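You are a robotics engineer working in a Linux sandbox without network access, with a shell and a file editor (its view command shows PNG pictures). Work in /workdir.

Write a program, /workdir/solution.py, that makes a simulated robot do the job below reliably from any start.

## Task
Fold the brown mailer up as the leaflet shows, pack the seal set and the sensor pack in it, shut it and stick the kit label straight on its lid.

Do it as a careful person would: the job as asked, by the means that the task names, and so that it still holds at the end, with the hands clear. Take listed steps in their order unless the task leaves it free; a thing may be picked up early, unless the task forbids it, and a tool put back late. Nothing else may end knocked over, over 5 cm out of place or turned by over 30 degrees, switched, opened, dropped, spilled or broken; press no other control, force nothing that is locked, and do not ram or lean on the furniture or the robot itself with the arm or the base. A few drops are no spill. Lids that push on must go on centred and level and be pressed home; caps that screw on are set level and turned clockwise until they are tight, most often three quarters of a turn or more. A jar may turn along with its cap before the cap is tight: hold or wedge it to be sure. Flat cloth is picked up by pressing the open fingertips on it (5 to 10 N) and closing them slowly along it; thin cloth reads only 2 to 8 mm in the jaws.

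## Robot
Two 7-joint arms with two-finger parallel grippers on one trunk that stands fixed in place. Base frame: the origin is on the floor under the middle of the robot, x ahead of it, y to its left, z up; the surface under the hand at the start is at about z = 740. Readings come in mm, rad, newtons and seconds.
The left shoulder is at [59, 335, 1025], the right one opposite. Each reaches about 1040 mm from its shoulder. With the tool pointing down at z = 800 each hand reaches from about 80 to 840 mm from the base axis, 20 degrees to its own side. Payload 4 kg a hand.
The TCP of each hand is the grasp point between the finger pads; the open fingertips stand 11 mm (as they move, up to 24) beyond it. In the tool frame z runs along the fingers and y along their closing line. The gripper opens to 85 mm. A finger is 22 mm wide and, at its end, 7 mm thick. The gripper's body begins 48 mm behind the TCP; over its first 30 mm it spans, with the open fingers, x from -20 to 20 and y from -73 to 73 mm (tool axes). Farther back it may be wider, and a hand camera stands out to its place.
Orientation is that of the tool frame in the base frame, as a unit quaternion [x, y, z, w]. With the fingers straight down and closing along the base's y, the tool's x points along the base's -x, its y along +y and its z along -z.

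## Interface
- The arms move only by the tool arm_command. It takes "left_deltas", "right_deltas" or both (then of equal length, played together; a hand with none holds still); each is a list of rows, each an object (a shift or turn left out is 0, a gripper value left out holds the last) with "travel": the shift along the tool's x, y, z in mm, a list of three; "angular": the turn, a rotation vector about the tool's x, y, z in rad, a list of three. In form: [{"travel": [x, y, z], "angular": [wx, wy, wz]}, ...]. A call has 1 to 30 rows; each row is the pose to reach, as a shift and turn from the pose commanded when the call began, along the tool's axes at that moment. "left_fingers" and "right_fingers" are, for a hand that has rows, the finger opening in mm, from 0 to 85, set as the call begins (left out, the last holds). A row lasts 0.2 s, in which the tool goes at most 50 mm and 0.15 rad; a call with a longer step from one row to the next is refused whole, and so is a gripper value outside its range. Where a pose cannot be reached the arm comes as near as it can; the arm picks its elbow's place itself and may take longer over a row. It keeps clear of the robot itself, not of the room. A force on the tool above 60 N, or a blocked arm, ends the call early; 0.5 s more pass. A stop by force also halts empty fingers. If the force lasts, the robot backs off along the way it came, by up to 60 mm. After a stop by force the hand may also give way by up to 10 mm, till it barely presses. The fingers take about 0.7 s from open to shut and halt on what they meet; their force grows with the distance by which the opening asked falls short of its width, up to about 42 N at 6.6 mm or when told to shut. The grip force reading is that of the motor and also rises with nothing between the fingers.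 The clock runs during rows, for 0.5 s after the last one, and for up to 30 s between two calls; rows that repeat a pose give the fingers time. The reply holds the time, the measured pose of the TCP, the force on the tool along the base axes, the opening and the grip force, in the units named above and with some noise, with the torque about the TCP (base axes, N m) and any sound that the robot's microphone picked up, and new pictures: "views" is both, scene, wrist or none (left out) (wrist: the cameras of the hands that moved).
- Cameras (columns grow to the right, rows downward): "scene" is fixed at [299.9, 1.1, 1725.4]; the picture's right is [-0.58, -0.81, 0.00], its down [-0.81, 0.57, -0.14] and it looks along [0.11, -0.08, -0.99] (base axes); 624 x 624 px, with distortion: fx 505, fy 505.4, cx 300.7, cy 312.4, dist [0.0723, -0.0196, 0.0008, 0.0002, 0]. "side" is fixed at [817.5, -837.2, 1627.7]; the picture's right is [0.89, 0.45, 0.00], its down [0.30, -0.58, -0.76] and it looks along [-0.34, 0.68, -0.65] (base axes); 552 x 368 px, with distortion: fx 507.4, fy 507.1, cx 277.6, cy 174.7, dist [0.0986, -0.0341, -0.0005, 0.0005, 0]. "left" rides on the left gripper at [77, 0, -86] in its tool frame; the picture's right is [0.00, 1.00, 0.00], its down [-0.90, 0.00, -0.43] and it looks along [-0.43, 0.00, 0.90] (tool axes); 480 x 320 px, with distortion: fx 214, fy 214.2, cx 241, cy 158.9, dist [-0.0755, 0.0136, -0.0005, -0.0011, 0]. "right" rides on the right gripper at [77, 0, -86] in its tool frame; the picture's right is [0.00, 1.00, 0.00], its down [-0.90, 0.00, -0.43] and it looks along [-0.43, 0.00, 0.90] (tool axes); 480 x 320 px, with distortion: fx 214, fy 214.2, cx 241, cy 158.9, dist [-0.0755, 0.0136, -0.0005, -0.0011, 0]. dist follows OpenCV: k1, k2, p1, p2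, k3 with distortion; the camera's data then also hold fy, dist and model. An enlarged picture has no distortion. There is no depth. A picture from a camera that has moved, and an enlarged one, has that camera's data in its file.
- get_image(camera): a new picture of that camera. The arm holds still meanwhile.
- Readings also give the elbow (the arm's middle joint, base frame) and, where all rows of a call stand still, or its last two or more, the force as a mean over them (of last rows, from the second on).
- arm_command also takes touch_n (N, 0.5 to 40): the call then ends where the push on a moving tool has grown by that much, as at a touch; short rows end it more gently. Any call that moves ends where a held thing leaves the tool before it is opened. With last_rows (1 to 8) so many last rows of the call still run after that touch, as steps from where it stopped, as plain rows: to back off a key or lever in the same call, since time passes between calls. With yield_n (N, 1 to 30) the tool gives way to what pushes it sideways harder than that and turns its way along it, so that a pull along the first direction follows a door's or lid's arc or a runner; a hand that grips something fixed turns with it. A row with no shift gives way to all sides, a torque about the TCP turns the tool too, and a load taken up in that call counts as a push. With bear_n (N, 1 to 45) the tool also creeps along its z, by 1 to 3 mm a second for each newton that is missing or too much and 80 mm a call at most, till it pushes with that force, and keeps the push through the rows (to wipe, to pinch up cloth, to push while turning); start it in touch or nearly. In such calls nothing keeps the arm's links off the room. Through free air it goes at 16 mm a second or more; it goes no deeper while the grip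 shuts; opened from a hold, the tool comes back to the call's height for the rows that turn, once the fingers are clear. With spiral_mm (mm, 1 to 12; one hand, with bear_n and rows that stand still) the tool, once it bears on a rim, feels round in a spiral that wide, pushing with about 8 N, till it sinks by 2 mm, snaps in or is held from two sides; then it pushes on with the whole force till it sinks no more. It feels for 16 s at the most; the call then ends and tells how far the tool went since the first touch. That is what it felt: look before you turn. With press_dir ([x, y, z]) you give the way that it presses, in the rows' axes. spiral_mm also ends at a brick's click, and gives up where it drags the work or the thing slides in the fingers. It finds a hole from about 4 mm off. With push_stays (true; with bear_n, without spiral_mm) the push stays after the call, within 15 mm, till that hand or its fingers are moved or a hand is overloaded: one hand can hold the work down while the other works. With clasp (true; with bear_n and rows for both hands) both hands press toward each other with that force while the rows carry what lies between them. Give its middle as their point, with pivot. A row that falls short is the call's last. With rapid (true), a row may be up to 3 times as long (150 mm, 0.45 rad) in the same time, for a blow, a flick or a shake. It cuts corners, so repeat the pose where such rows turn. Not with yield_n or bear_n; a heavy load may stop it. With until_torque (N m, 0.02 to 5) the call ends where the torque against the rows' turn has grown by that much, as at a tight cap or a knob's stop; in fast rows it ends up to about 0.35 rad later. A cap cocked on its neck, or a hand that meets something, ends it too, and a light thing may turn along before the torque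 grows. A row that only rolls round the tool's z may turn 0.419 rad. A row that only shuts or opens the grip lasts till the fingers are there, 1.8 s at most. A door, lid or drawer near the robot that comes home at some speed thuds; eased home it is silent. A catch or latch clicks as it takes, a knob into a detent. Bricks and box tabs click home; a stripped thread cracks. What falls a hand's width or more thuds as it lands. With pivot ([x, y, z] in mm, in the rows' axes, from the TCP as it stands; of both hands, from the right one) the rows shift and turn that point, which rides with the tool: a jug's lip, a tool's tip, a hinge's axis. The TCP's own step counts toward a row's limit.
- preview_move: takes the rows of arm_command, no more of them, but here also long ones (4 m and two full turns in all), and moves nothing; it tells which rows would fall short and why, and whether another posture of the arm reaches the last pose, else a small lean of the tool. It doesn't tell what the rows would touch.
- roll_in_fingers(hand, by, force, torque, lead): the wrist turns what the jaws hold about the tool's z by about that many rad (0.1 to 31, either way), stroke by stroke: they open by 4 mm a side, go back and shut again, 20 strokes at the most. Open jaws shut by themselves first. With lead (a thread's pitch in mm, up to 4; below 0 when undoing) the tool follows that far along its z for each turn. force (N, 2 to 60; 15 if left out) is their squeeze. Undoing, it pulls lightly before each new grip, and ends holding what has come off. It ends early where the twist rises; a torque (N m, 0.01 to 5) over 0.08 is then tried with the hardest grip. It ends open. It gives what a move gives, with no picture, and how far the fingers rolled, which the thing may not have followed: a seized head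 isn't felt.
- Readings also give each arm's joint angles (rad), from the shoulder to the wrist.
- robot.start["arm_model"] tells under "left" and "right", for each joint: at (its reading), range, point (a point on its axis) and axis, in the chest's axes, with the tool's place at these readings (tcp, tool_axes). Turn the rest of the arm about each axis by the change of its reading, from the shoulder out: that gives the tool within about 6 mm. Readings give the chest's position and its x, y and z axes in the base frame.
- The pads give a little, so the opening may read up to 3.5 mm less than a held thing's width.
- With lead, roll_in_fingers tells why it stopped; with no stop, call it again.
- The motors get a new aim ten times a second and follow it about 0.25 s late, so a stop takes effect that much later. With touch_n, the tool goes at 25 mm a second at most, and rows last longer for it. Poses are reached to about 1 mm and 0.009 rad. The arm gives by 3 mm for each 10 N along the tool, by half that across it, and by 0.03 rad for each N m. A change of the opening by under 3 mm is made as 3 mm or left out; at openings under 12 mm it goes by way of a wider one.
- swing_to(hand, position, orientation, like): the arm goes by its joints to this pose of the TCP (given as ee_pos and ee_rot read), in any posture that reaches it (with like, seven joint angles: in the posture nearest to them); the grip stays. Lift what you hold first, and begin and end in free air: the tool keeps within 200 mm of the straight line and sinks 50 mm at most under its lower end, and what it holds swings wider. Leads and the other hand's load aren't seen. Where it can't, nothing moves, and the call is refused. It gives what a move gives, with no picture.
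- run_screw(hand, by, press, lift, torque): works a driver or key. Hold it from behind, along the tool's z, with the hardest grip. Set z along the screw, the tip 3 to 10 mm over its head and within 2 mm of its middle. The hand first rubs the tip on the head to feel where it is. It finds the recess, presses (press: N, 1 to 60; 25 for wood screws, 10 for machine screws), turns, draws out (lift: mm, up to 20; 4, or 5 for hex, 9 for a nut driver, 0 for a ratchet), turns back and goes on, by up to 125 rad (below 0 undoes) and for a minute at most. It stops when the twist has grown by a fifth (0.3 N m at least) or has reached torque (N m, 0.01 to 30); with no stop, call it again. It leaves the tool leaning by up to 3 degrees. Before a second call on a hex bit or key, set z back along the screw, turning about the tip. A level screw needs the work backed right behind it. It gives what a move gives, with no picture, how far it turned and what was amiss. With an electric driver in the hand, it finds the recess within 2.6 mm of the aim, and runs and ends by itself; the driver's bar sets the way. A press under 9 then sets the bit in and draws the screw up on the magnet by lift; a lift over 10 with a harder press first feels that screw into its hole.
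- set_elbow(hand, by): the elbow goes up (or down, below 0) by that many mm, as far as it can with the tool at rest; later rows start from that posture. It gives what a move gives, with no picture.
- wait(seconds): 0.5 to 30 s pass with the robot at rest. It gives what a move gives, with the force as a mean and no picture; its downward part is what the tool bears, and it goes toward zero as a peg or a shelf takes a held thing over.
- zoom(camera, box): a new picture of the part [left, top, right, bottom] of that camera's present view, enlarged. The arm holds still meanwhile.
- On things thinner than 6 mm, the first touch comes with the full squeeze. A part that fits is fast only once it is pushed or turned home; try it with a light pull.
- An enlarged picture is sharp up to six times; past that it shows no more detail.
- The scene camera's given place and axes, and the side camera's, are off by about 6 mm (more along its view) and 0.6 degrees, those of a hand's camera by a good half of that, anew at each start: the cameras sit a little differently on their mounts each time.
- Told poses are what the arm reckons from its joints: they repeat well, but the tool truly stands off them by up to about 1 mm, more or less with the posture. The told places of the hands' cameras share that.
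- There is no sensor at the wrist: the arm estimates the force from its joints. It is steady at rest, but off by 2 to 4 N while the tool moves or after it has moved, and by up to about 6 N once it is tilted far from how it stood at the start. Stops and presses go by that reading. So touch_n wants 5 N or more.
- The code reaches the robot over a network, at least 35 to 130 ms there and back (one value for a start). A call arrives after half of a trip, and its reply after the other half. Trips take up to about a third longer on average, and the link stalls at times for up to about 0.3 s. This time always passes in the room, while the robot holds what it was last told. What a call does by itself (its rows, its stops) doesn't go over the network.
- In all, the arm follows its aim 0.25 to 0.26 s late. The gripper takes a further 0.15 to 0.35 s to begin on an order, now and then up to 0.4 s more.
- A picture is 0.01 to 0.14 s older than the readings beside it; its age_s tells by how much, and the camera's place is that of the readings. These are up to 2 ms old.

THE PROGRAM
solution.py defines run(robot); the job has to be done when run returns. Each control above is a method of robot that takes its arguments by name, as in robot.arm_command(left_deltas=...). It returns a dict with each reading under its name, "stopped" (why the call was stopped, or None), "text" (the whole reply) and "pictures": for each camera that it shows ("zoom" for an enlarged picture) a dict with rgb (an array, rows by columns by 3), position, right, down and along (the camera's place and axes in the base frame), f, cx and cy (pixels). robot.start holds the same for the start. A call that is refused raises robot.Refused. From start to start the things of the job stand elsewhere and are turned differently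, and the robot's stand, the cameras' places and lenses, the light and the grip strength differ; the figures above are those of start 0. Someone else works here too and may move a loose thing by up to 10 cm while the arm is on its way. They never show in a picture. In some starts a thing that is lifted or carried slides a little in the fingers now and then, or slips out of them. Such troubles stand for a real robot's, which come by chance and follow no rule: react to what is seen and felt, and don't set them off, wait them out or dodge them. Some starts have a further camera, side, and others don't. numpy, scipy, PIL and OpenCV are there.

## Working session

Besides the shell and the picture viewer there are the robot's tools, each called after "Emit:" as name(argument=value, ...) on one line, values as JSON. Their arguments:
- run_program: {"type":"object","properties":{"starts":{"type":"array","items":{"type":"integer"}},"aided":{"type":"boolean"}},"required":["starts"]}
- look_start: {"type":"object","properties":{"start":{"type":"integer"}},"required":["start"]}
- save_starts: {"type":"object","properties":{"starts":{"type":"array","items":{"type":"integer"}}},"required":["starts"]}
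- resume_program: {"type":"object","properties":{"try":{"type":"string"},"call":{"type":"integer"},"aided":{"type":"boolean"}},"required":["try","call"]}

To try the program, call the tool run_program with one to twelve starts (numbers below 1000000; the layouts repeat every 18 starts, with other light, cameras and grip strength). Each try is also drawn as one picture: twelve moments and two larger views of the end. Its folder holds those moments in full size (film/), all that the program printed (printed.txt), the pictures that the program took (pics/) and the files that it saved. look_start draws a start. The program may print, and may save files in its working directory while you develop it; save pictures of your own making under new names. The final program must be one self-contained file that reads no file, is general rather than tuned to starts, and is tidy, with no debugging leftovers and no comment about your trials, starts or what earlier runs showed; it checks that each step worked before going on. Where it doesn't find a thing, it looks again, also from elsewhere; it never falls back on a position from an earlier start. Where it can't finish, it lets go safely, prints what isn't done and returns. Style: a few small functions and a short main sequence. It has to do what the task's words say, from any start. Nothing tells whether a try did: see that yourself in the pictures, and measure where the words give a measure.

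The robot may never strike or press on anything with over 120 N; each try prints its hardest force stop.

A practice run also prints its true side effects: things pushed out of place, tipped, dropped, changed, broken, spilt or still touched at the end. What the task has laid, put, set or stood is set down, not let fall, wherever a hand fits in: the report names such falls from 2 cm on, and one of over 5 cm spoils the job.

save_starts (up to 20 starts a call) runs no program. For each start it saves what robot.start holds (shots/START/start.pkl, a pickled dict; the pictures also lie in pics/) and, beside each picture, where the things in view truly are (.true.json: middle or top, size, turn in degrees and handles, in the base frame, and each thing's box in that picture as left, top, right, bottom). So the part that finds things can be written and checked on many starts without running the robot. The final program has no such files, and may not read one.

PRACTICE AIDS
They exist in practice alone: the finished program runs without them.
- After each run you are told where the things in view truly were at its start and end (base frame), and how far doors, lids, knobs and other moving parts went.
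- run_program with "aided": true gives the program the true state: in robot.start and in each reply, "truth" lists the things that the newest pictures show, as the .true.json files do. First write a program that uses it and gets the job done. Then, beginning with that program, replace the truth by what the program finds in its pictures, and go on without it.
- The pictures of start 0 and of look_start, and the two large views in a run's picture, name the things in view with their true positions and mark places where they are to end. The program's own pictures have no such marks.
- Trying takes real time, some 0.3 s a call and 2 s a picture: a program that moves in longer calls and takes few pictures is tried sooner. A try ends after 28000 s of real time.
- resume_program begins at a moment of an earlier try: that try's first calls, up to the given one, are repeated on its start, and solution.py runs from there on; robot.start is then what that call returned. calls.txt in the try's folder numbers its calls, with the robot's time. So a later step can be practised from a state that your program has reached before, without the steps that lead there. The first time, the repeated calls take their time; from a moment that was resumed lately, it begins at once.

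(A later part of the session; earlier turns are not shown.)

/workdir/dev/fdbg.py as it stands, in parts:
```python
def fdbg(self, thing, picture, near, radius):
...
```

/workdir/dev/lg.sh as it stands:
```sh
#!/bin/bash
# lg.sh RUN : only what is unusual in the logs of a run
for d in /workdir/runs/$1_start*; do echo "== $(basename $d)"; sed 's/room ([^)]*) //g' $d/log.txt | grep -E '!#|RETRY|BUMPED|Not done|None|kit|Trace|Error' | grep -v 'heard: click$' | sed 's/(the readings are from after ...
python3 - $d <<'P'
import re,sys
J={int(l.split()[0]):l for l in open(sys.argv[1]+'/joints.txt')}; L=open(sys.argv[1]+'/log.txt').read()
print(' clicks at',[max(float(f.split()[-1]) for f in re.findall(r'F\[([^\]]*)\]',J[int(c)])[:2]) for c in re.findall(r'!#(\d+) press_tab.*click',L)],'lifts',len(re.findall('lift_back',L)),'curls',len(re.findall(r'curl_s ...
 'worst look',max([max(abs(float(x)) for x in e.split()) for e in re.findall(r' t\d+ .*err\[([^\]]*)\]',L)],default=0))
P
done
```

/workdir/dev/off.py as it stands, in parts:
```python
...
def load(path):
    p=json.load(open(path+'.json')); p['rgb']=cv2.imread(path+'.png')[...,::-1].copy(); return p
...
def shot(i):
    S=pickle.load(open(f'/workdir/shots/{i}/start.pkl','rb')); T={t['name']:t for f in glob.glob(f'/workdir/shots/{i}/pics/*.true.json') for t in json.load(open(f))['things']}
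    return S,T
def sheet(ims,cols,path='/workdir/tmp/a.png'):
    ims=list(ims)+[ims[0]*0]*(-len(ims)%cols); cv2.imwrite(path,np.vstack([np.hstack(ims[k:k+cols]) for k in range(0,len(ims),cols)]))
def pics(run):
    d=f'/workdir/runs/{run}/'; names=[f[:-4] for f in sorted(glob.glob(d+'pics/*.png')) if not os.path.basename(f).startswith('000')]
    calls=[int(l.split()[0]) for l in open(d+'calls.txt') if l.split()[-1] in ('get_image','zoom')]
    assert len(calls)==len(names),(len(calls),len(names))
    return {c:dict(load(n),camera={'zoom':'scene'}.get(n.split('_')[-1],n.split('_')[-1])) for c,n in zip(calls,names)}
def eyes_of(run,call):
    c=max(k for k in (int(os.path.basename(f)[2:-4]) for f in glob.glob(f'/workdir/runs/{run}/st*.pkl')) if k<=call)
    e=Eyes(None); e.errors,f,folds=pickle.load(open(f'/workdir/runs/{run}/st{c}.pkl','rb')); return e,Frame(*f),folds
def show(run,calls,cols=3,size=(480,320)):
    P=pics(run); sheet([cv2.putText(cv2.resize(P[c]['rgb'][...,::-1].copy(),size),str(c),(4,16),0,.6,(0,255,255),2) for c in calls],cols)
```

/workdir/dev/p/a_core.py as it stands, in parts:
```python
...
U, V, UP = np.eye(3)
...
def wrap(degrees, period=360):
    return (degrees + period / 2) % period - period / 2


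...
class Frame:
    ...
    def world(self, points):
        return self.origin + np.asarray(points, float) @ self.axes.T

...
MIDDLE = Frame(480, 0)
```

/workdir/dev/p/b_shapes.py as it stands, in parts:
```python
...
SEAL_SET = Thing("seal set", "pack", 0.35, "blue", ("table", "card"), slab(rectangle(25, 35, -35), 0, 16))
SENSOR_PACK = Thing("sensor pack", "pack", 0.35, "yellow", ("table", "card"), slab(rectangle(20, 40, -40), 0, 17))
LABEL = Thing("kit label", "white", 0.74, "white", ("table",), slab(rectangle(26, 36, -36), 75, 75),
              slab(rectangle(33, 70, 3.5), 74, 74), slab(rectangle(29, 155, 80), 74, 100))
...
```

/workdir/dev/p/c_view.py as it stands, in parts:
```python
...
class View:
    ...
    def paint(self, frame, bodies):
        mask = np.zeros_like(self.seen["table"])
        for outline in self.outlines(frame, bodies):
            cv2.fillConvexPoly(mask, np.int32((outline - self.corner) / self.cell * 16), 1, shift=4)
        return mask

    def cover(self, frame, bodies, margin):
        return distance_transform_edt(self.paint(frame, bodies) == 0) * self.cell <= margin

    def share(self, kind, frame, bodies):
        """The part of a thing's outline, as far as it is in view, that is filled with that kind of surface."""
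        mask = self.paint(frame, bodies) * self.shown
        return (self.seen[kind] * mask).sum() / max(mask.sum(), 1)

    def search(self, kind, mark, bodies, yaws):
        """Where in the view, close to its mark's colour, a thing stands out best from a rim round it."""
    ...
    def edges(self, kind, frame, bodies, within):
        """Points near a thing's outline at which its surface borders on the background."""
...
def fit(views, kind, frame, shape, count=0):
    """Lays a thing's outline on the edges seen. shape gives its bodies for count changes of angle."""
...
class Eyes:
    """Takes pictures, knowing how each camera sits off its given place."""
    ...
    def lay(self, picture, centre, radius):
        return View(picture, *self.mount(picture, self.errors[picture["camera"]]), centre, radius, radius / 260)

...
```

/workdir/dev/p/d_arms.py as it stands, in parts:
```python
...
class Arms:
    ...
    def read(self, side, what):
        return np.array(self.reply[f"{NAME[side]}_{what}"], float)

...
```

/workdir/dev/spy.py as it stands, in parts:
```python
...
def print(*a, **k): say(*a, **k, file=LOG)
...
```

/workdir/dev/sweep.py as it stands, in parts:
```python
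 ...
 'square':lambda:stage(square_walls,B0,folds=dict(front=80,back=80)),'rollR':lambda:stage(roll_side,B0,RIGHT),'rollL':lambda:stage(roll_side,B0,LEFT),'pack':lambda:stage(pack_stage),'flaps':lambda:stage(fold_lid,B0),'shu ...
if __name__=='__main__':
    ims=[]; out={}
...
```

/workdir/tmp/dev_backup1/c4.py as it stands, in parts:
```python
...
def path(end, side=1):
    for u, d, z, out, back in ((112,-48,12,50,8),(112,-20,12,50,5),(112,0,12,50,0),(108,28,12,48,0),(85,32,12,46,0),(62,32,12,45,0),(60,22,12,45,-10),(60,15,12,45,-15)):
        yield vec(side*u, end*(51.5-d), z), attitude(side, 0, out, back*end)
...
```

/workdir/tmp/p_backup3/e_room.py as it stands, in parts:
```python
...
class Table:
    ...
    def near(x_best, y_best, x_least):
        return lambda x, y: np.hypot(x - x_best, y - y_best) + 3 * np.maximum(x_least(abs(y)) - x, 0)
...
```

```bash
cd /workdir/dev; ./lg.sh 070; grep -n 'fold_ears' ../runs/070_start*/log.txt | cut -c9-200
```

```text
== 070_start19
 #20 make_room:667 kit  (368,-289,-99) err[-0.2 -0.3 -0.6]
 #322 look_around:553 sens None err
 #398 label_on_lid:1141 kit  None err
 #400 see_label:1099 kit  (368,-289,-98) err[ 0.2 -0.3 -0.5]
 #410 stick_label:1167 kit  (410,73,-87) err[-2.6 -0.4  0.9]
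 #428 label_on_lid:1141 kit  (415,70,-88) err[-1.3 -1.   0.2]
 #436 label_on_lid:1141 kit  (415,70,-88) err[-1.3 -1.   0.2]
 #452 label_on_lid:1141 kit  (415,70,-88) err[-1.  -1.2  0.2]
 clicks at [24.0, 48.0] lifts 2 curls 2 worst look 1.8
== 070_start21
 #20 make_room:667 kit  (464,-414,-128) err[-1.3  0.6 -1.1]
   !#46 drag:614 stopped in row 23 (left hand): LIMIT 60 N 
   BUMPED #46 turn the mailer square
   RETRY #163 fold the right ears in
   !#263 press_tab:895 heard: click | stopped in row 3 (right hand): left
 #343 look_around:553 seal None err
   !#350 pick:636 stopped in row 4 (left hand): touch
   RETRY #352 pack the seal set
 #356 look_around:553 seal None err
   !#363 pick:636 stopped in row 4 (left hand): touch
   RETRY #365 pack the seal set
 #369 look_around:553 seal None err
   !#376 pick:636 stopped in row 4 (left hand): touch
   RETRY #378 pack the seal set
 #382 look_around:553 seal None err
   !#389 pick:636 stopped in row 4 (left hand): touch
   RETRY #391 pack the seal set
 #395 look_around:553 seal None err
   !#402 pick:636 stopped in row 4 (left hand): touch
   RETRY #404 pack the seal set
Not done: could not pack the seal set; the steps after it are left undone too.
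 clicks at [2.0, 15.0] lifts 2 curls 2 worst look 1.0
== 070_start26
 #20 make_room:667 kit  (526,-258,-94) err[1.4 0.2 0.7]
   RETRY #144 fold the right ears in
   RETRY #161 fold the right ears in
   RETRY #178 fold the right ears in
   RETRY #195 fold the right ears in
   RETRY #212 fold the right ears in
Not done: could not fold the right ears in; the steps after it are left undone too.
 clicks at [] lifts 2 curls 0 worst look 2.7
== 070_start27
 #20 make_room:667 kit  None err
 #23 look_around:553 kit  None err
 #26 look_around:553 kit  (618,-365,-114) err[ 0.6 -1.3  1. ]
   !#67 lift_edge:717 stopped in row 4 (left hand): LIMIT 60 N 
   BUMPED #67 fold the front wall
 #413 label_on_lid:1141 kit  None err
 #415 see_label:1099 kit  (618,-365,-115) err[ 1.2 -1.3  0.3]
 #425 stick_label:1167 kit  (421,75,-95) err[ 0.1  2.7 -9.5]
 #443 label_on_lid:1141 kit  (424,66,-75) err[-0.8 -2.9  0.3]
 #451 label_on_lid:1141 kit  (424,66,-75) err[-0.9 -3.   0.3]
Not done: the label does not sit straight on the lid; the steps after it are left undone too.
 clicks at [21.0, 22.0] lifts 2 curls 2 worst look 3.7
== 070_start28
 #20 make_room:667 kit  None err
 #23 look_around:553 kit  None err
 #26 look_around:553 kit  None err
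 #29 look_around:553 kit  None err
 #32 look_around:553 kit  None err
Not done: could not find the kit label; the steps after it are left undone too.
 clicks at [] lifts 0 curls 0 worst look 0
== 070_start35
 #20 make_room:667 kit  (387,-220,-71) err[-2.8 -0.2  1.1]
   !#233 press_tab:895 heard: click | stopped in row 3 (right hand): left
   RETRY #315 pack the seal set
 #414 label_on_lid:1141 kit  None err
 #416 see_label:1099 kit  (389,-222,-72) err[-1.4 -2.4 -0.3]
 #426 stick_label:1167 kit  (418,146,-89) err[ 1.1  4.2 -2. ]
 #444 label_on_lid:1141 kit  (411,135,-82) err[-1.5 -0.6  0.6]
 #452 label_on_lid:1141 kit  (411,135,-82) err[-1.5 -0.6  0.6]
 #468 label_on_lid:1141 kit  (412,135,-82) err[-2.3 -0.7  0.6]
 clicks at [2.0, 2.0] lifts 2 curls 2 worst look 1.4
070_start19/log.txt:9: #152 t302 fold_ears:798 (412,101,269) err[ 0.4 -0.5  0.4] right front ear~66 right back ear~87 | lfe=-33 rfe=76 lbe=-30 rbe=88
070_start19/log.txt:10: #173 t343 fold_ears:798 (412,100,269) err[ 0.7 -0.8  0.5] left front ear~72 left back ear~86 | lfe=75 rfe=76 lbe=87 rbe=88
070_start21/log.txt:9: #163 t323 fold_ears:798 (405,100,270) err[ 0.4  0.5 -0.3] right front ear~61 right back ear~-39 | lfe=-34 rfe=73 lbe=-27 rbe=86
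070_start21/log.txt:11: #180 t356 fold_ears:798 (405,99,270) err[ 0.9  0.6 -0.4] right front ear~64 right back ear~89 | lfe=-33 rfe=71 lbe=-26 rbe=89
070_start21/log.txt:12: #201 t396 fold_ears:798 (405,99,270) err[ 0.5  0.1 -0.1] left front ear~65 left back ear~87 | lfe=76 rfe=71 lbe=88 rbe=89
070_start26/log.txt:8: #133 t257 fold_ears:795 (407,125,270) err[2.7 1.3 0.3] | lfe=-36 rfe=83 lbe=-26 rbe=-26
070_start26/log.txt:9: #144 t280 fold_ears:798 (406,126,270) err[ 1.9  0.9 -0. ] right front ear~70 right back ear~-42 | lfe=-34 rfe=74 lbe=-26 rbe=87
070_start26/log.txt:11: #161 t313 fold_ears:798 (406,126,270) err[1.7 0.9 0. ] right front ear~68 right back ear~-46 | lfe=-34 rfe=70 lbe=-25 rbe=90
070_start26/log.txt:14: #178 t343 fold_ears:798 (406,126,270) err[1.8 1.1 0. ] right front ear~68 right back ear~-46 | lfe=-34 rfe=70 lbe=-25 rbe=92
070_start26/log.txt:16: #195 t374 fold_ears:798 (406,126,270) err[2.  1.3 0.1] right front ear~69 right back ear~-45 | lfe=-34 rfe=70 lbe=-25 rbe=94
070_start26/log.txt:18: #201 t384 fold_ears:795 (407,125,270) err[ 2.5  1.4 -0.1] | F=74 B=70 lid=5 lfe=-34 lbe=-25
070_start26/log.txt:19: #212 t406 fold_ears:798 (406,126,270) err[1.7 1.5 0.2] right front ear~71 right back ear~-40 | lfe=-34 rfe=70 lbe=-25 rbe=95
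070_start27/log.txt:31: #159 t318 fold_ears:795 (412,102,269) err[ 3.2 -0.5  0.1] | F=79 B=81 lfe=-35 lbe=-30
070_start27/log.txt:32: #163 t329 fold_ears:795 (412,101,269) err[ 3.7 -0.1  0.2] | lfe=-35 rfe=86 lbe=-30
070_start27/log.txt:33: #174 t352 fold_ears:798 (411,103,269) err[ 2.2 -0.   0.8] right front ear~62 right back ear~89 | lfe=-34 rfe=72 lbe=-30 rbe=84
070_start27/log.txt:36: #180 t363 fold_ears:795 (411,102,269) err[ 3.2 -0.2 -0.3] | F=72 B=73 rfe=72 rbe=84
070_start27/log.txt:37: #184 t375 fold_ears:795 (411,102,269) err[ 3.  -0.4  0.4] | lfe=89 rfe=72 rbe=84
070_start27/log.txt:38: #195 t398 fold_ears:798 (411,103,269) err[ 2.5 -0.6  0.2] left front ear~74 left back ear~88 | lfe=79 rfe=72 lbe=87 rbe=84
070_start35/log.txt:6: #152 t308 fold_ears:798 (403,210,269) err[ 0.6 -0.9 -0.5] right front ear~66 right back ear~85 | lfe=-33 rfe=76 lbe=-32 rbe=85
070_start35/log.txt:7: #173 t350 fold_ears:798 (404,211,269) err[ 0.4 -1.4 -0.6] left front ear~74 left back ear~85 | lfe=78 rfe=76 lbe=85 rbe=85
```

```bash
cd /workdir/dev; cat fdbg.py; cat > /tmp/l.py <<'P'
exec(open('/workdir/dev/off.py').read())
P=pics('070_start28'); print({c:P[c]['camera'] for c in P})
show('070_start28',[16,18,22,23,25,26,28,29,32],3,(600,480))
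P
python3 /tmp/l.py
```

```text
def fdbg(self, thing, picture, near, radius):
    level = thing.top * UP
    place = self.lay(picture, near.world(level), radius).search(thing.kind, thing.mark, thing.bodies, range(-175, 0, 5))
    view = self.lay(picture, place.world(level), 130)
    place = fit([view], thing.kind, place, lambda _: thing.bodies[:2])[0]
    rim = view.cover(place, thing.bodies[:1], 12) & ~view.cover(place, thing.bodies, 4)
    ground = sum(view.seen[kind][rim].mean() for kind in thing.grounds)
    filled, marked = (view.share(kind, place, thing.bodies) for kind in (thing.kind, thing.mark))
    x, y = (view.edges(thing.kind, place, thing.bodies[:1], 2.5) - place.origin[:2]).T
    print(f'({place.x:.0f},{place.y:.0f},{place.yaw:.0f}) fill {filled:.2f} mark {marked:.2f} ground {ground:.2f} outline {len(np.unique(np.degrees(np.arctan2(y, x)) // 10)) / 36:.2f}')
    cls=np.uint8(255*np.dstack([view.seen[thing.kind],view.seen['table'],view.seen['card']]))
    return np.vstack([cv2.resize(draw(picture,view,place,thing.bodies),(260,260)),cv2.resize(upright(cls),(260,260))])
{6: 'scene', 7: 'left', 8: 'right', 11: 'scene', 12: 'left', 13: 'right', 16: 'scene', 17: 'left', 18: 'right', 19: 'scene', 20: 'scene', 22: 'scene', 23: 'right', 25: 'scene', 26: 'right', 28: 'scene', 29: 'right', 31: 'scene', 32: 'right'}
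```

View /workdir/tmp/a.png

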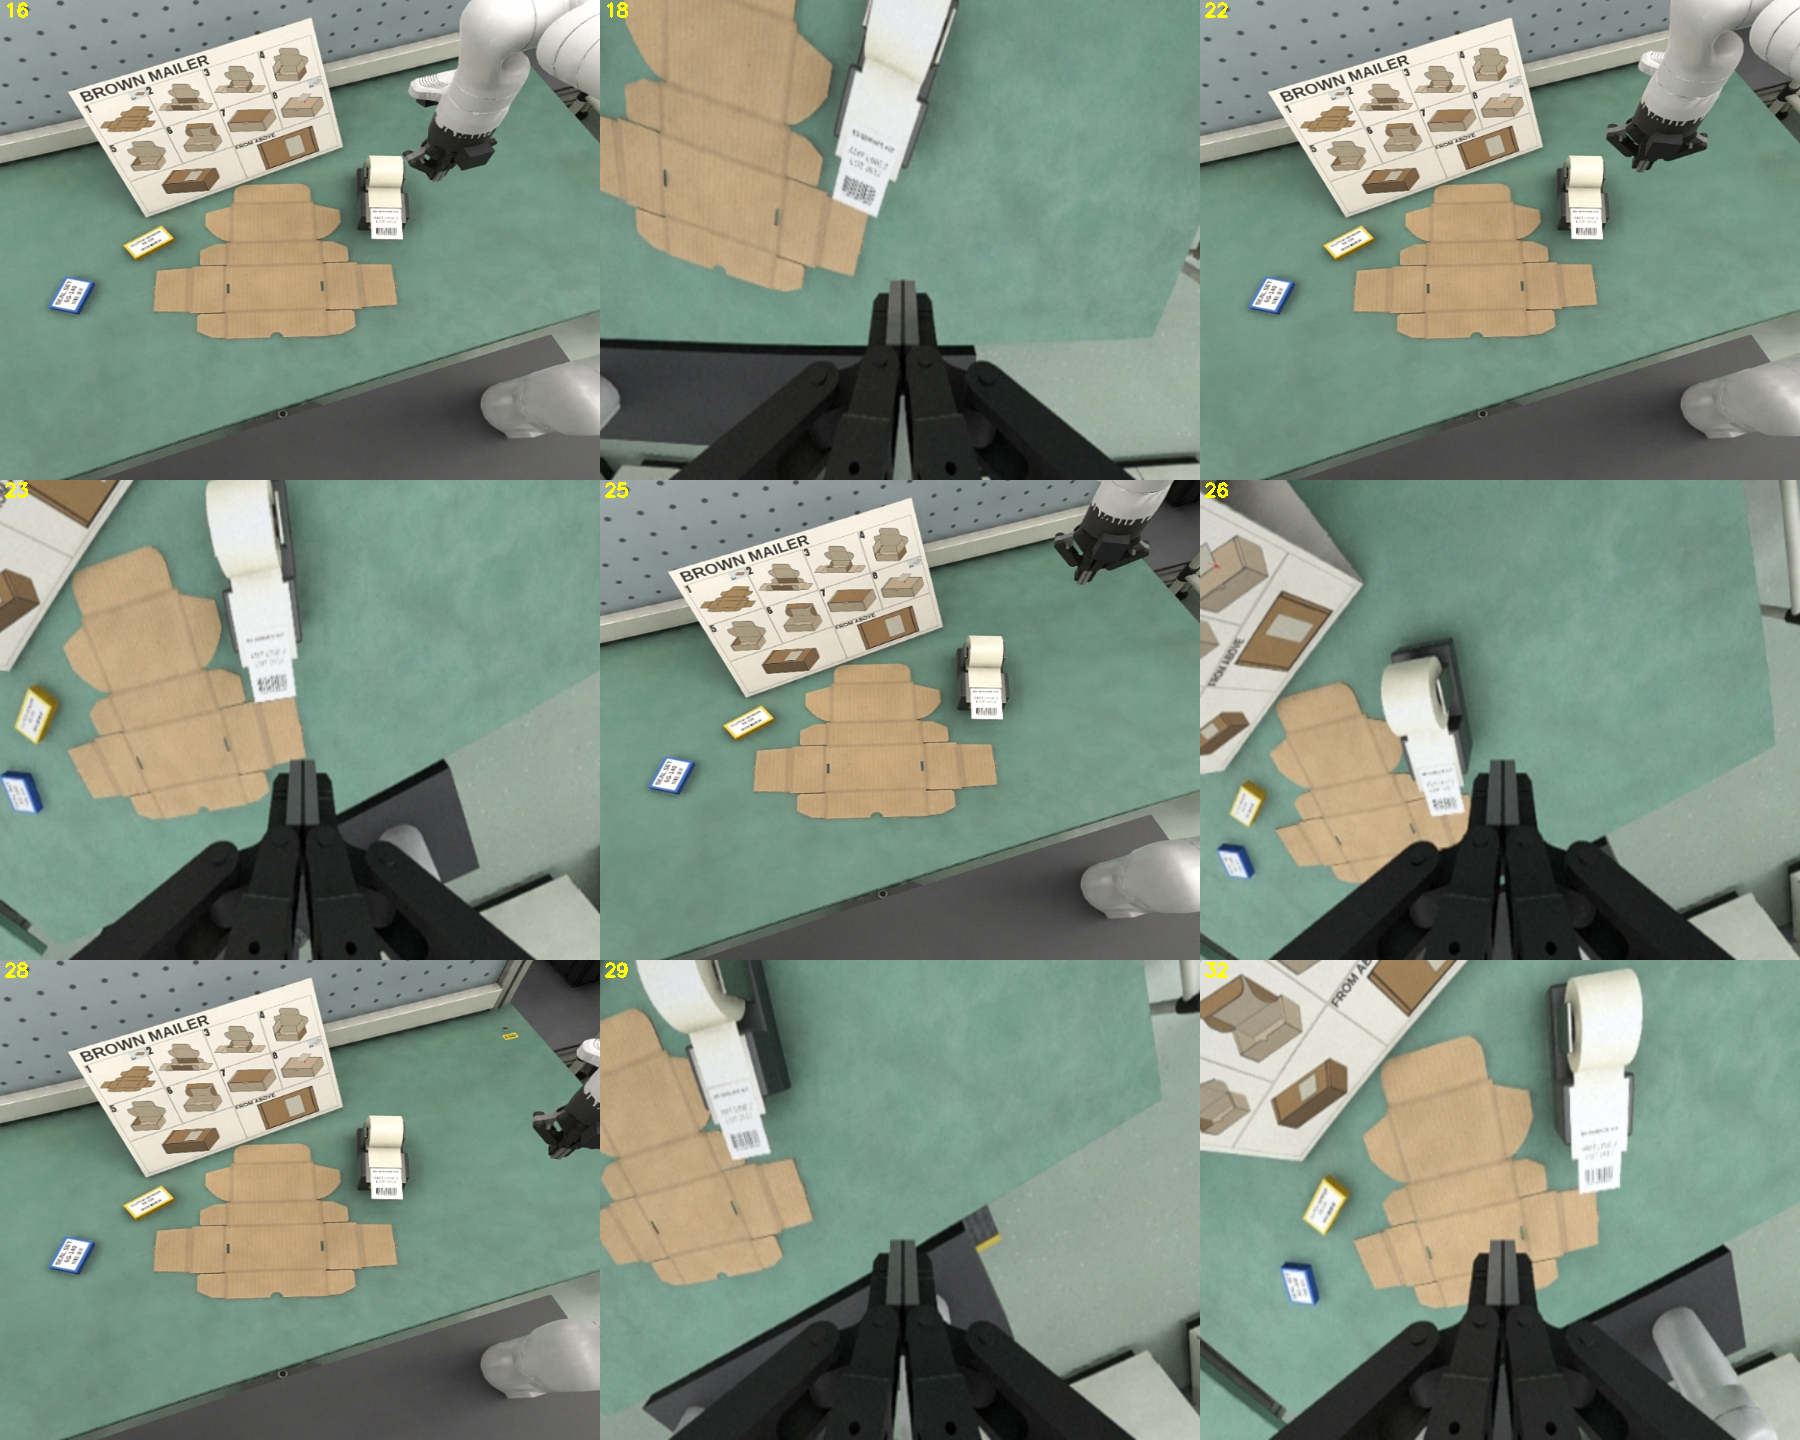

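```bash
cd /workdir/dev; cat > /tmp/l.py <<'P'
exec(open('/workdir/dev/off.py').read()); exec(open('/workdir/dev/fdbg.py').read())
ims=[]
for r,calls in (('070_start28',(16,13,18,23,32)),('070_start27',(16,13,18,23,26))):
    P=pics(r); e,f,_=eyes_of(r,20)
    for c in calls: print(r,c,end=' '); ims.append(fdbg(e,LABEL,P[c],MIDDLE,650))
sheet(ims,5)
P
python3 /tmp/l.py
```

```text
070_start28 16 (458,-288,-111) fill 0.79 mark 0.79 ground 0.81 outline 0.50
070_start28 13 (458,-289,-112) fill 0.88 mark 0.88 ground 0.68 outline 0.56
070_start28 18 (458,-289,-112) fill 0.89 mark 0.89 ground 0.59 outline 0.58
070_start28 23 (458,-288,-111) fill 0.91 mark 0.91 ground 0.51 outline 0.56
070_start28 32 (458,-289,-113) fill 0.91 mark 0.91 ground 0.72 outline 0.56
070_start27 16 (666,180,-74) fill 0.78 mark 0.78 ground 0.36 outline 0.33
070_start27 13 (667,-41,-42) fill 0.83 mark 0.83 ground 0.39 outline 0.22
070_start27 18 (346,52,-56) fill 0.38 mark 0.38 ground 0.87 outline 0.39
070_start27 23 (666,66,-171) fill 0.84 mark 0.84 ground 0.00 outline 0.00
070_start27 26 (618,-365,-114) fill 0.89 mark 0.89 ground 0.98 outline 0.58
```

View /workdir/tmp/a.png

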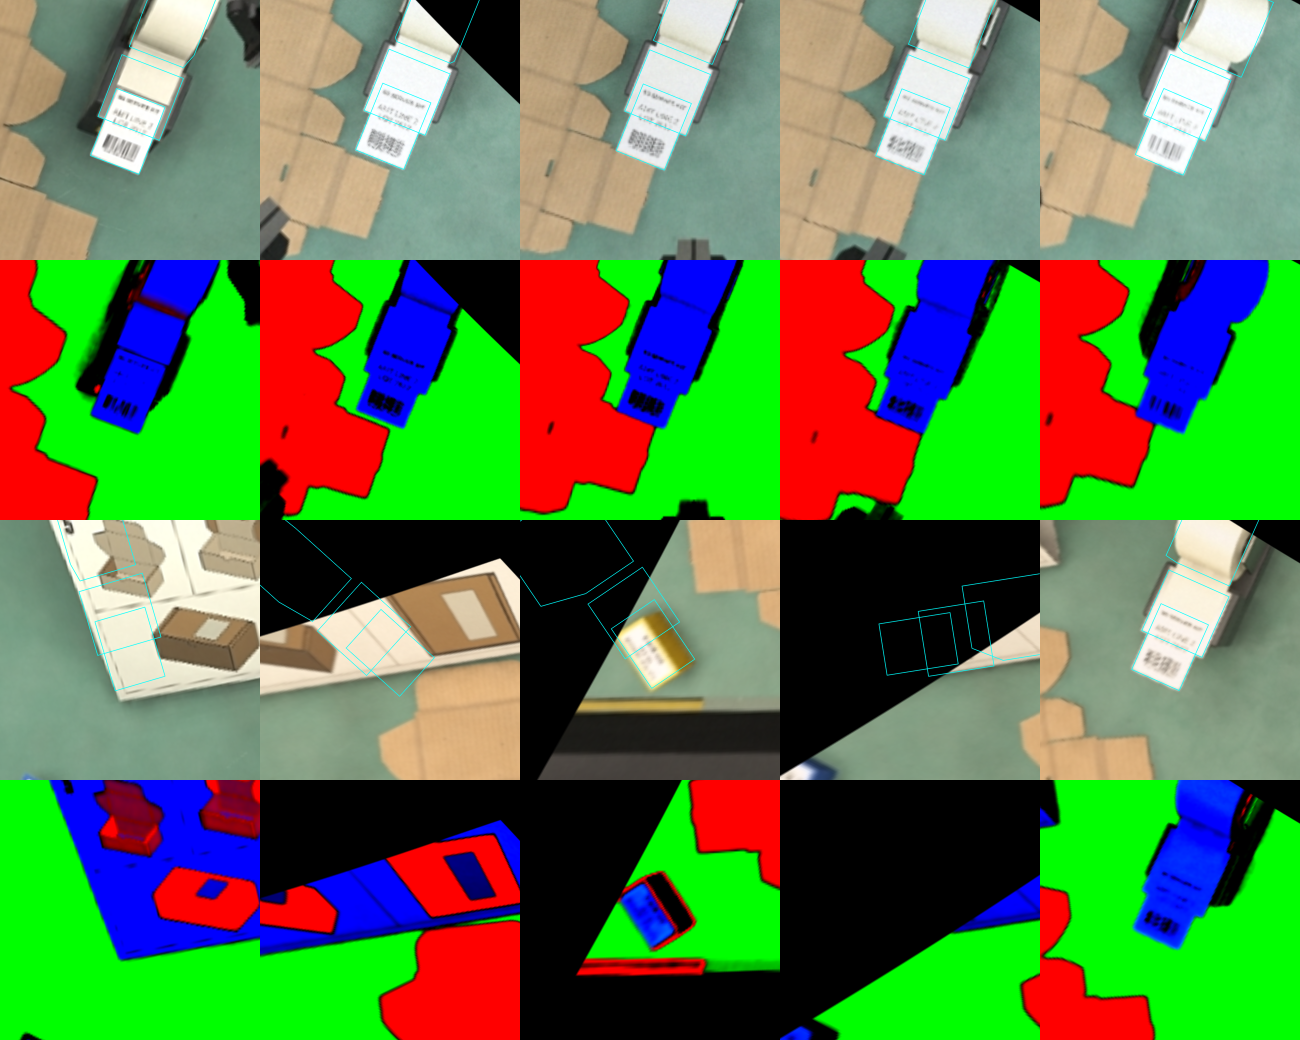

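```bash
cd /workdir/dev; ls ../runs/070_start28/pics | head -8; nproc; cat > fstat.py <<'P'
"""Features of true and false finds in the survey pictures and the start shots."""
exec(open('/workdir/dev/off.py').read())
from multiprocessing import Pool
cv2.setNumThreads(1)
def feats(self, thing, picture, near, radius):
    level = thing.top * UP
    place = self.lay(picture, near.world(level), radius).search(thing.kind, thing.mark, thing.bodies, range(-175, 0, 5))
    view = self.lay(picture, place.world(level), 130)
    place = fit([view], thing.kind, place, lambda _: thing.bodies[:2])[0]
    rim = view.cover(place, thing.bodies[:1], 12) & ~view.cover(place, thing.bodies, 4)
    x, y = (view.edges(thing.kind, place, thing.bodies[:1], 2.5) - place.origin[:2]).T
    return place, dict(fill=view.share(thing.kind, place, thing.bodies), mark=view.share(thing.mark, place, thing.bodies), table=view.seen['table'][rim].mean(), card=view.seen['card'][rim].mean(),
        own=view.seen[thing.kind][rim].mean(), outline=len(np.unique(np.degrees(np.arctan2(y, x)) // 10)) / 36, shown=view.shown[view.paint(place,thing.bodies[:1])>0].mean())
def job(r):
    out=[]
    if isinstance(r,int):
        S,T=shot(r); e=Eyes(None); P={c:dict(p,camera=c) for c,p in S['pictures'].items() if c!='side'}
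    else:
        T=shot(int(r.split('start')[1])%18)[1]; e=eyes_of(r,20)[0]; P={c:p for c,p in pics(r).items() if c<=18}
    for c,p in P.items():
        for th in (SEAL_SET,SENSOR_PACK,LABEL):
            try: f,F=feats(e,th,p,MIDDLE,650)
            except Exception as x: print(r,c,th.name,repr(x)); continue
            t=T.get(th.name)
            if t: out.append((r,c,p['camera'],th.name,np.hypot(f.x-t['centre'][0],f.y-t['centre'][1]),abs(wrap(f.yaw-t['yaw']-90*(th is not LABEL),180)),F))
    return out
if __name__=='__main__':
    R=[os.path.basename(d) for d in sorted(glob.glob('/workdir/runs/0[6-9]*')) if os.path.exists(d+'/st20.pkl') and os.path.basename(d)>='064' and open(d+'/calls.txt').read().count('\n')>25 and open(d+'/joints.txt').readline().startswith('1 relax')]
    print(R)
    with Pool(8) as pool: res=sum(pool.map(job,R+list(range(36)),1),[])
    pickle.dump(res,open('/workdir/tmp/fstat.pkl','wb'))
P
time OMP_NUM_THREADS=1 OPENBLAS_NUM_THREADS=1 python3 fstat.py
```

```text
000_left.json
000_left.png
000_right.json
000_right.png
000_scene.json
000_scene.png
000_side.json
000_side.png
2
['064_start18', '064_start19', '064_start20', '064_start35', '066_start22', '066_start23', '066_start24', '066_start25', '066_start35', '070_start19', '070_start21', '070_start26', '070_start27', '070_start28', '070_start35']
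real	1m16.607s
user	2m12.734s
sys	0m17.333s
```

```bash
cd /workdir/dev; cat > /tmp/an.py <<'P'
import pickle,numpy as np
R=pickle.load(open('/workdir/tmp/fstat.pkl','rb'))
for name in ('kit label','seal set','sensor pack'):
    X=[r for r in R if r[3]==name]
    good=[r for r in X if r[4]<(22 if isinstance(r[0],int) else 8) and r[5]<8]; bad=[r for r in X if r[4]>35 or r[5]>20]
    print(name,len(good),len(bad),len(X))
    for k in ('fill','mark','table','card','own','outline','shown'):
        print('  ',k,'good',np.percentile([r[6][k] for r in good],[0,3,10,50,90,97,100]).round(2),'bad',np.percentile([r[6][k] for r in bad],[0,10,50,90,97,100]).round(2))
    fill=0.7 if name=='kit label' else .35
    for r in bad:
        F=r[6]
        if F['fill']>fill and F['mark']>.03 and F['table']+F['card']>.45 and F['outline']>.28: print('   passes',r[:3],round(r[4]),round(r[5]),{k:round(float(v),2) for k,v in F.items()})
P
python3 /tmp/an.py
```

```text
kit label 98 139 243
   fill good [0.55 0.7  0.75 0.85 0.93 0.95 0.96] bad [0.   0.46 0.82 0.92 0.96 0.99]
   mark good [0.55 0.7  0.75 0.85 0.93 0.95 0.96] bad [0.   0.46 0.82 0.92 0.96 0.99]
   table good [0.32 0.67 0.8  0.95 0.98 0.99 0.99] bad [0.   0.   0.35 0.76 0.95 1.  ]
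   card good [0.   0.   0.   0.   0.01 0.04 0.36] bad [0.   0.   0.15 0.41 0.46 0.57]
   own good [0.   0.   0.   0.   0.   0.01 0.03] bad [0.   0.   0.24 0.61 0.81 0.89]
   outline good [0.22 0.39 0.44 0.56 0.58 0.59 0.61] bad [0.   0.   0.19 0.39 0.5  0.56]
   shown good [0.78 0.98 1.   1.   1.   1.   1.  ] bad [0.22 0.98 1.   1.   1.   1.  ]
   passes ('064_start18', 11, 'scene') 556 0 {'fill': 0.78, 'mark': 0.78, 'table': 0.5, 'card': 0.1, 'own': 0.31, 'outline': 0.39, 'shown': 1.0}
   passes ('070_start21', 6, 'scene') 463 36 {'fill': 0.78, 'mark': 0.78, 'table': 0.75, 'card': 0.04, 'own': 0.19, 'outline': 0.53, 'shown': 1.0}
   passes ('070_start21', 16, 'scene') 463 36 {'fill': 0.78, 'mark': 0.78, 'table': 0.75, 'card': 0.04, 'own': 0.19, 'outline': 0.53, 'shown': 1.0}
   passes ('070_start26', 6, 'scene') 466 12 {'fill': 0.76, 'mark': 0.76, 'table': 0.72, 'card': 0.05, 'own': 0.19, 'outline': 0.5, 'shown': 1.0}
   passes ('070_start27', 11, 'scene') 546 41 {'fill': 0.78, 'mark': 0.78, 'table': 0.35, 'card': 0.14, 'own': 0.48, 'outline': 0.36, 'shown': 1.0}
   passes ('070_start27', 16, 'scene') 546 41 {'fill': 0.78, 'mark': 0.78, 'table': 0.36, 'card': 0.14, 'own': 0.46, 'outline': 0.33, 'shown': 1.0}
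   passes (1, 'left', 'left') 439 33 {'fill': 0.83, 'mark': 0.83, 'table': 0.52, 'card': 0.27, 'own': 0.15, 'outline': 0.31, 'shown': 1.0}
   passes (3, 'scene', 'scene') 364 69 {'fill': 0.79, 'mark': 0.79, 'table': 0.47, 'card': 0.13, 'own': 0.36, 'outline': 0.5, 'shown': 1.0}
   passes (5, 'left', 'left') 554 37 {'fill': 0.83, 'mark': 0.83, 'table': 0.75, 'card': 0.03, 'own': 0.16, 'outline': 0.33, 'shown': 1.0}
   passes (8, 'scene', 'scene') 466 13 {'fill': 0.76, 'mark': 0.76, 'table': 0.74, 'card': 0.04, 'own': 0.18, 'outline': 0.47, 'shown': 1.0}
   passes (10, 'scene', 'scene') 413 34 {'fill': 0.74, 'mark': 0.74, 'table': 0.73, 'card': 0.06, 'own': 0.18, 'outline': 0.56, 'shown': 1.0}
   passes (12, 'scene', 'scene') 443 39 {'fill': 0.77, 'mark': 0.77, 'table': 0.73, 'card': 0.07, 'own': 0.18, 'outline': 0.5, 'shown': 1.0}
   passes (16, 'right', 'right') 216 16 {'fill': 0.77, 'mark': 0.77, 'table': 0.72, 'card': 0.15, 'own': 0.06, 'outline': 0.47, 'shown': 1.0}
   passes (27, 'scene', 'scene') 540 41 {'fill': 0.79, 'mark': 0.79, 'table': 0.42, 'card': 0.11, 'own': 0.4, 'outline': 0.31, 'shown': 1.0}
   passes (29, 'right', 'right') 487 51 {'fill': 0.73, 'mark': 0.73, 'table': 0.49, 'card': 0.14, 'own': 0.23, 'outline': 0.39, 'shown': 1.0}
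   passes (33, 'scene', 'scene') 534 20 {'fill': 0.82, 'mark': 0.82, 'table': 0.7, 'card': 0.07, 'own': 0.19, 'outline': 0.39, 'shown': 1.0}
   passes (33, 'right', 'right') 326 28 {'fill': 0.9, 'mark': 0.9, 'table': 0.35, 'card': 0.22, 'own': 0.12, 'outline': 0.33, 'shown': 1.0}
   passes (33, 'left', 'left') 513 8 {'fill': 0.87, 'mark': 0.87, 'table': 0.76, 'card': 0.03, 'own': 0.17, 'outline': 0.39, 'shown': 1.0}
   passes (34, 'right', 'right') 217 14 {'fill': 0.75, 'mark': 0.75, 'table': 0.72, 'card': 0.15, 'own': 0.04, 'outline': 0.36, 'shown': 1.0}
seal set 177 64 243
   fill good [0.22 0.72 0.79 0.86 0.89 0.91 0.93] bad [0.   0.   0.   0.62 0.88 0.93]
   mark good [0.17 0.22 0.25 0.31 0.38 0.58 0.88] bad [0.   0.   0.   0.2  0.67 0.84]
   table good [0.25 0.42 0.65 1.   1.   1.   1.  ] bad [0.   0.   0.   0.34 0.62 0.76]
   card good [0. 0. 0. 0. 0. 0. 0.] bad [0. 0. 0. 0. 0. 0.]
   own good [0.   0.   0.   0.   0.   0.14 0.5 ] bad [0.   0.   0.   0.   0.41 0.64]
   outline good [0.14 0.37 0.56 0.97 1.   1.   1.  ] bad [0.   0.   0.   0.29 0.5  0.5 ]
   shown good [0.05 0.38 1.   1.   1.   1.   1.  ] bad [0. 0. 0. 1. 1. 1.]
   passes ('070_start27', 6, 'scene') 18 89 {'fill': 0.4, 'mark': 0.21, 'table': 0.76, 'card': 0.0, 'own': 0.0, 'outline': 0.5, 'shown': 1.0}
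   passes (16, 'scene', 'scene') 16 88 {'fill': 0.75, 'mark': 0.16, 'table': 0.51, 'card': 0.0, 'own': 0.39, 'outline': 0.5, 'shown': 1.0}
   passes (31, 'right', 'right') 10 89 {'fill': 0.66, 'mark': 0.34, 'table': 0.76, 'card': 0.0, 'own': 0.17, 'outline': 0.5, 'shown': 1.0}
sensor pack 177 63 243
   fill good [0.22 0.46 0.8  0.89 0.93 0.94 0.96] bad [0.   0.   0.01 0.63 0.94 0.96]
   mark good [0.04 0.1  0.12 0.21 0.31 0.37 0.95] bad [0.   0.   0.   0.27 0.4  0.53]
   table good [0.18 0.45 0.6  0.99 1.   1.   1.  ] bad [0.   0.   0.06 0.54 0.82 1.  ]
   card good [0.   0.   0.   0.   0.01 0.02 0.06] bad [0.   0.   0.   0.08 0.17 0.29]
   own good [0.   0.   0.   0.   0.   0.1  0.35] bad [0.   0.   0.   0.17 0.71 0.73]
   outline good [0.17 0.4  0.53 0.97 1.   1.   1.  ] bad [0.   0.   0.03 0.33 0.44 0.5 ]
   shown good [0.14 0.41 0.89 1.   1.   1.   1.  ] bad [0. 0. 1. 1. 1. 1.]
   passes (16, 'right', 'right') 31 58 {'fill': 0.48, 'mark': 0.28, 'table': 0.49, 'card': 0.01, 'own': 0.01, 'outline': 0.42, 'shown': 1.0}
```

```bash
cd /workdir/dev; head -8 ../runs/070_start21/log.txt | cut -c1-260; awk '($1>=20 && $1<=50)||($1>=339&&$1<=353)' ../runs/070_start21/joints.txt | sed -E 's/(-?[0-9]\.[0-9]{2} ){7}//g' | cut -c1-150; cat > /tmp/l.py <<'P'
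exec(open('/workdir/dev/off.py').read())
P=pics('070_start21'); print({c:P[c]['camera'] for c in P if c<56 or 338<c<360})
C=[c for c in P if 20<c<46 or 340<c<352]
show('070_start21',C[:16],4,(450,360))
P
python3 /tmp/l.py
```

```text
 #20 make_room:667 kit  (464,-414,-128) err[-1.3  0.6 -1.1]
room (388,-10,-90) room (405,100,-90) room (402,112,-90) room (405,100,-90) room (455,0,-90) room (435,100,-90) room (540,410,-90)  #25 pick:632 seal (572,51,-2) err[ 3.1  0.6 -0.6]
room (540,508,-90)    !#46 drag:614 stopped in row 23 (left hand): the force on the tool passed its limit at 60 N (the readings are from after the stop)
   BUMPED #46 turn the mailer square
 #91 t173 fold_front:738 (410,100,271) err[ 0.3  0.6 -0.1] front~80 | lfe=-36 rfe=-36
 #112 t213 lift_back:748 (400,114,271) err[0.2 0.5 0. ] back~4 | F=81 lid=6 rfe=-36
 #120 t230 lift_back:748 (398,114,271) err[0.9 0.7 0.1] back~29 | F=81 B=22 lid=11 rfe=-36
 #134 t268 fold_back:773 (396,114,272) err[ 0.6  0.2 -0.4] back~84 | lfe=-35 rfe=-35 lbe=-27 rbe=-27
21 look_around:552 l [ 450.  330. 1044.] F[-0.  1.  0.] w0 | r [ 450. -330. 1014.] F[-2. -0.  0.] w0 |
24 pick:631 l [570.  49. 841.] F[ 0. -1.  1.] w75 | r [ 450. -330. 1014.] F[-2. -1.  0.] w0 |
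26 pick:635 l [573.  51. 793.] F[-0. -1.  1.] w75 | r [ 450. -330. 1014.] F[-2. -1.  0.] w0 |
27 pick:636 l [572.  51. 765.] F[-0. -1.  2.] w75 | r [ 450. -330. 1014.] F[-2. -1.  0.] w0 |
28 pick:636 l [572.  51. 765.] F[-0. -1.  2.] w49 | r [ 450. -330. 1014.] F[-2. -1. -0.] w0 |
29 set_aside:655 l [540. 410. 765.] F[2. 0. 1.] w49 | r [ 450. -330. 1014.] F[-2. -1.  0.] w0 |
30 set_aside:656 l [540. 410. 765.] F[1. 0. 2.] w71 | r [ 450. -330. 1014.] F[-2. -1.  0.] w0 |
31 set_aside:657 l [540. 410. 895.] F[1. 1. 1.] w71 | r [ 450. -330. 1014.] F[-2. -1.  0.] w0 |
32 look_around:552 l [ 450.  330. 1044.] F[-0.  0. -0.] w71 | r [ 450. -330. 1014.] F[-3. -1.  0.] w0 |
35 pick:631 l [483. 129. 843.] F[-1. -0.  2.] w66 | r [ 450. -330. 1014.] F[-2. -1.  0.] w0 |
37 pick:635 l [485. 130. 794.] F[-0.  0.  2.] w66 | r [ 450. -330. 1014.] F[-2. -2.  0.] w0 |
38 pick:636 l [486. 131. 766.] F[-0. -0.  2.] w66 | r [ 450. -330. 1014.] F[-2. -1. -0.] w0 |
39 pick:636 l [486. 131. 767.] F[-1. -1.  2.] w40 | r [ 450. -330. 1014.] F[-2. -1.  0.] w0 |
40 set_aside:655 l [542. 509. 778.] F[-3. -2. 21.] w42 | r [ 450. -330. 1014.] F[-2. -1.  0.] w0 |
41 set_aside:656 l [542. 509. 778.] F[ 0. -1.  2.] w61 | r [ 450. -330. 1014.] F[-2. -2.  1.] w0 |
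42 set_aside:657 l [540. 507. 897.] F[-0.  0.  2.] w61 | r [ 450. -330. 1014.] F[-2. -2.  1.] w0 |
44 drag:611 l [398. -36. 795.] F[-1.  2.  0.] w0 | r [ 371. -217.  795.] F[-1. -2.  0.] w0 |
46 drag:614 l [438. 139. 767.] F[-1. -0.  1.] w0 | r [434. -41. 767.] F[-3. -2.  2.] w0 |
47 let_go:509 l [439. 139. 769.] F[ 2. -1.  3.] w25 | r [434. -41. 767.] F[-3. -2.  1.] w0 |
48 let_go:509 l [439. 139. 769.] F[ 2. -1.  3.] w25 | r [434. -41. 768.] F[-3. -1.  3.] w25 |
49 let_go:510 l [438. 140. 898.] F[1. 0. 0.] w25 | r [434. -42. 897.] F[-3. -1.  0.] w25 |
50 relax:479 l [ 450.  291. 1054.] F[-1.  0.  1.] w0 | r [ 450. -291. 1054.] F[-2. -1.  0.] w0 |
341 look_around:552 l [ 450.  331. 1044.] F[ 0. -0.  0.] w0 | r [ 458. -268.  963.] F[-2. -3.  1.] w30 |
344 look_around:552 l [ 560.  451. 1044.] F[-0. -1. -0.] w0 | r [ 458. -268.  963.] F[-1. -2.  1.] w30 |
347 pick:631 l [564. 537. 839.] F[ 1.  1. -0.] w76 | r [ 458. -268.  963.] F[-1. -2. -0.] w30 |
349 pick:635 l [569. 542. 790.] F[ 1.  0. -1.] w76 | r [ 458. -268.  963.] F[-1. -2. -0.] w30 |
350 pick:636 l [570. 542. 786.] F[-0.  1.  2.] w76 | r [ 458. -268.  963.] F[-1. -2. -0.] w30 |
351 pick:638 l [570. 542. 786.] F[-1. -0.  2.] w76 | r [ 458. -268.  963.] F[-1. -2. -0.] w30 |
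352 pick:639 l [567. 540. 907.] F[ 1.  2. -0.] w75 | r [ 458. -268.  963.] F[-1. -3. -1.] w30 |
{6: 'scene', 7: 'left', 8: 'right', 11: 'scene', 12: 'left', 13: 'right', 16: 'scene', 17: 'left', 18: 'right', 19: 'scene', 20: 'scene', 22: 'scene', 23: 'left', 25: 'left', 33: 'scene', 34: 'left', 36: 'left', 43: 'scene', 45: 'scene', 53: 'scene', 54: 'scene', 339: 'right', 340: 'scene', 342: 'scene', 343: 'left', 345: 'scene', 346: 'left', 348: 'left', 353: 'scene', 355: 'scene', 356: 'left', 358: 'scene', 359: 'left'}
```

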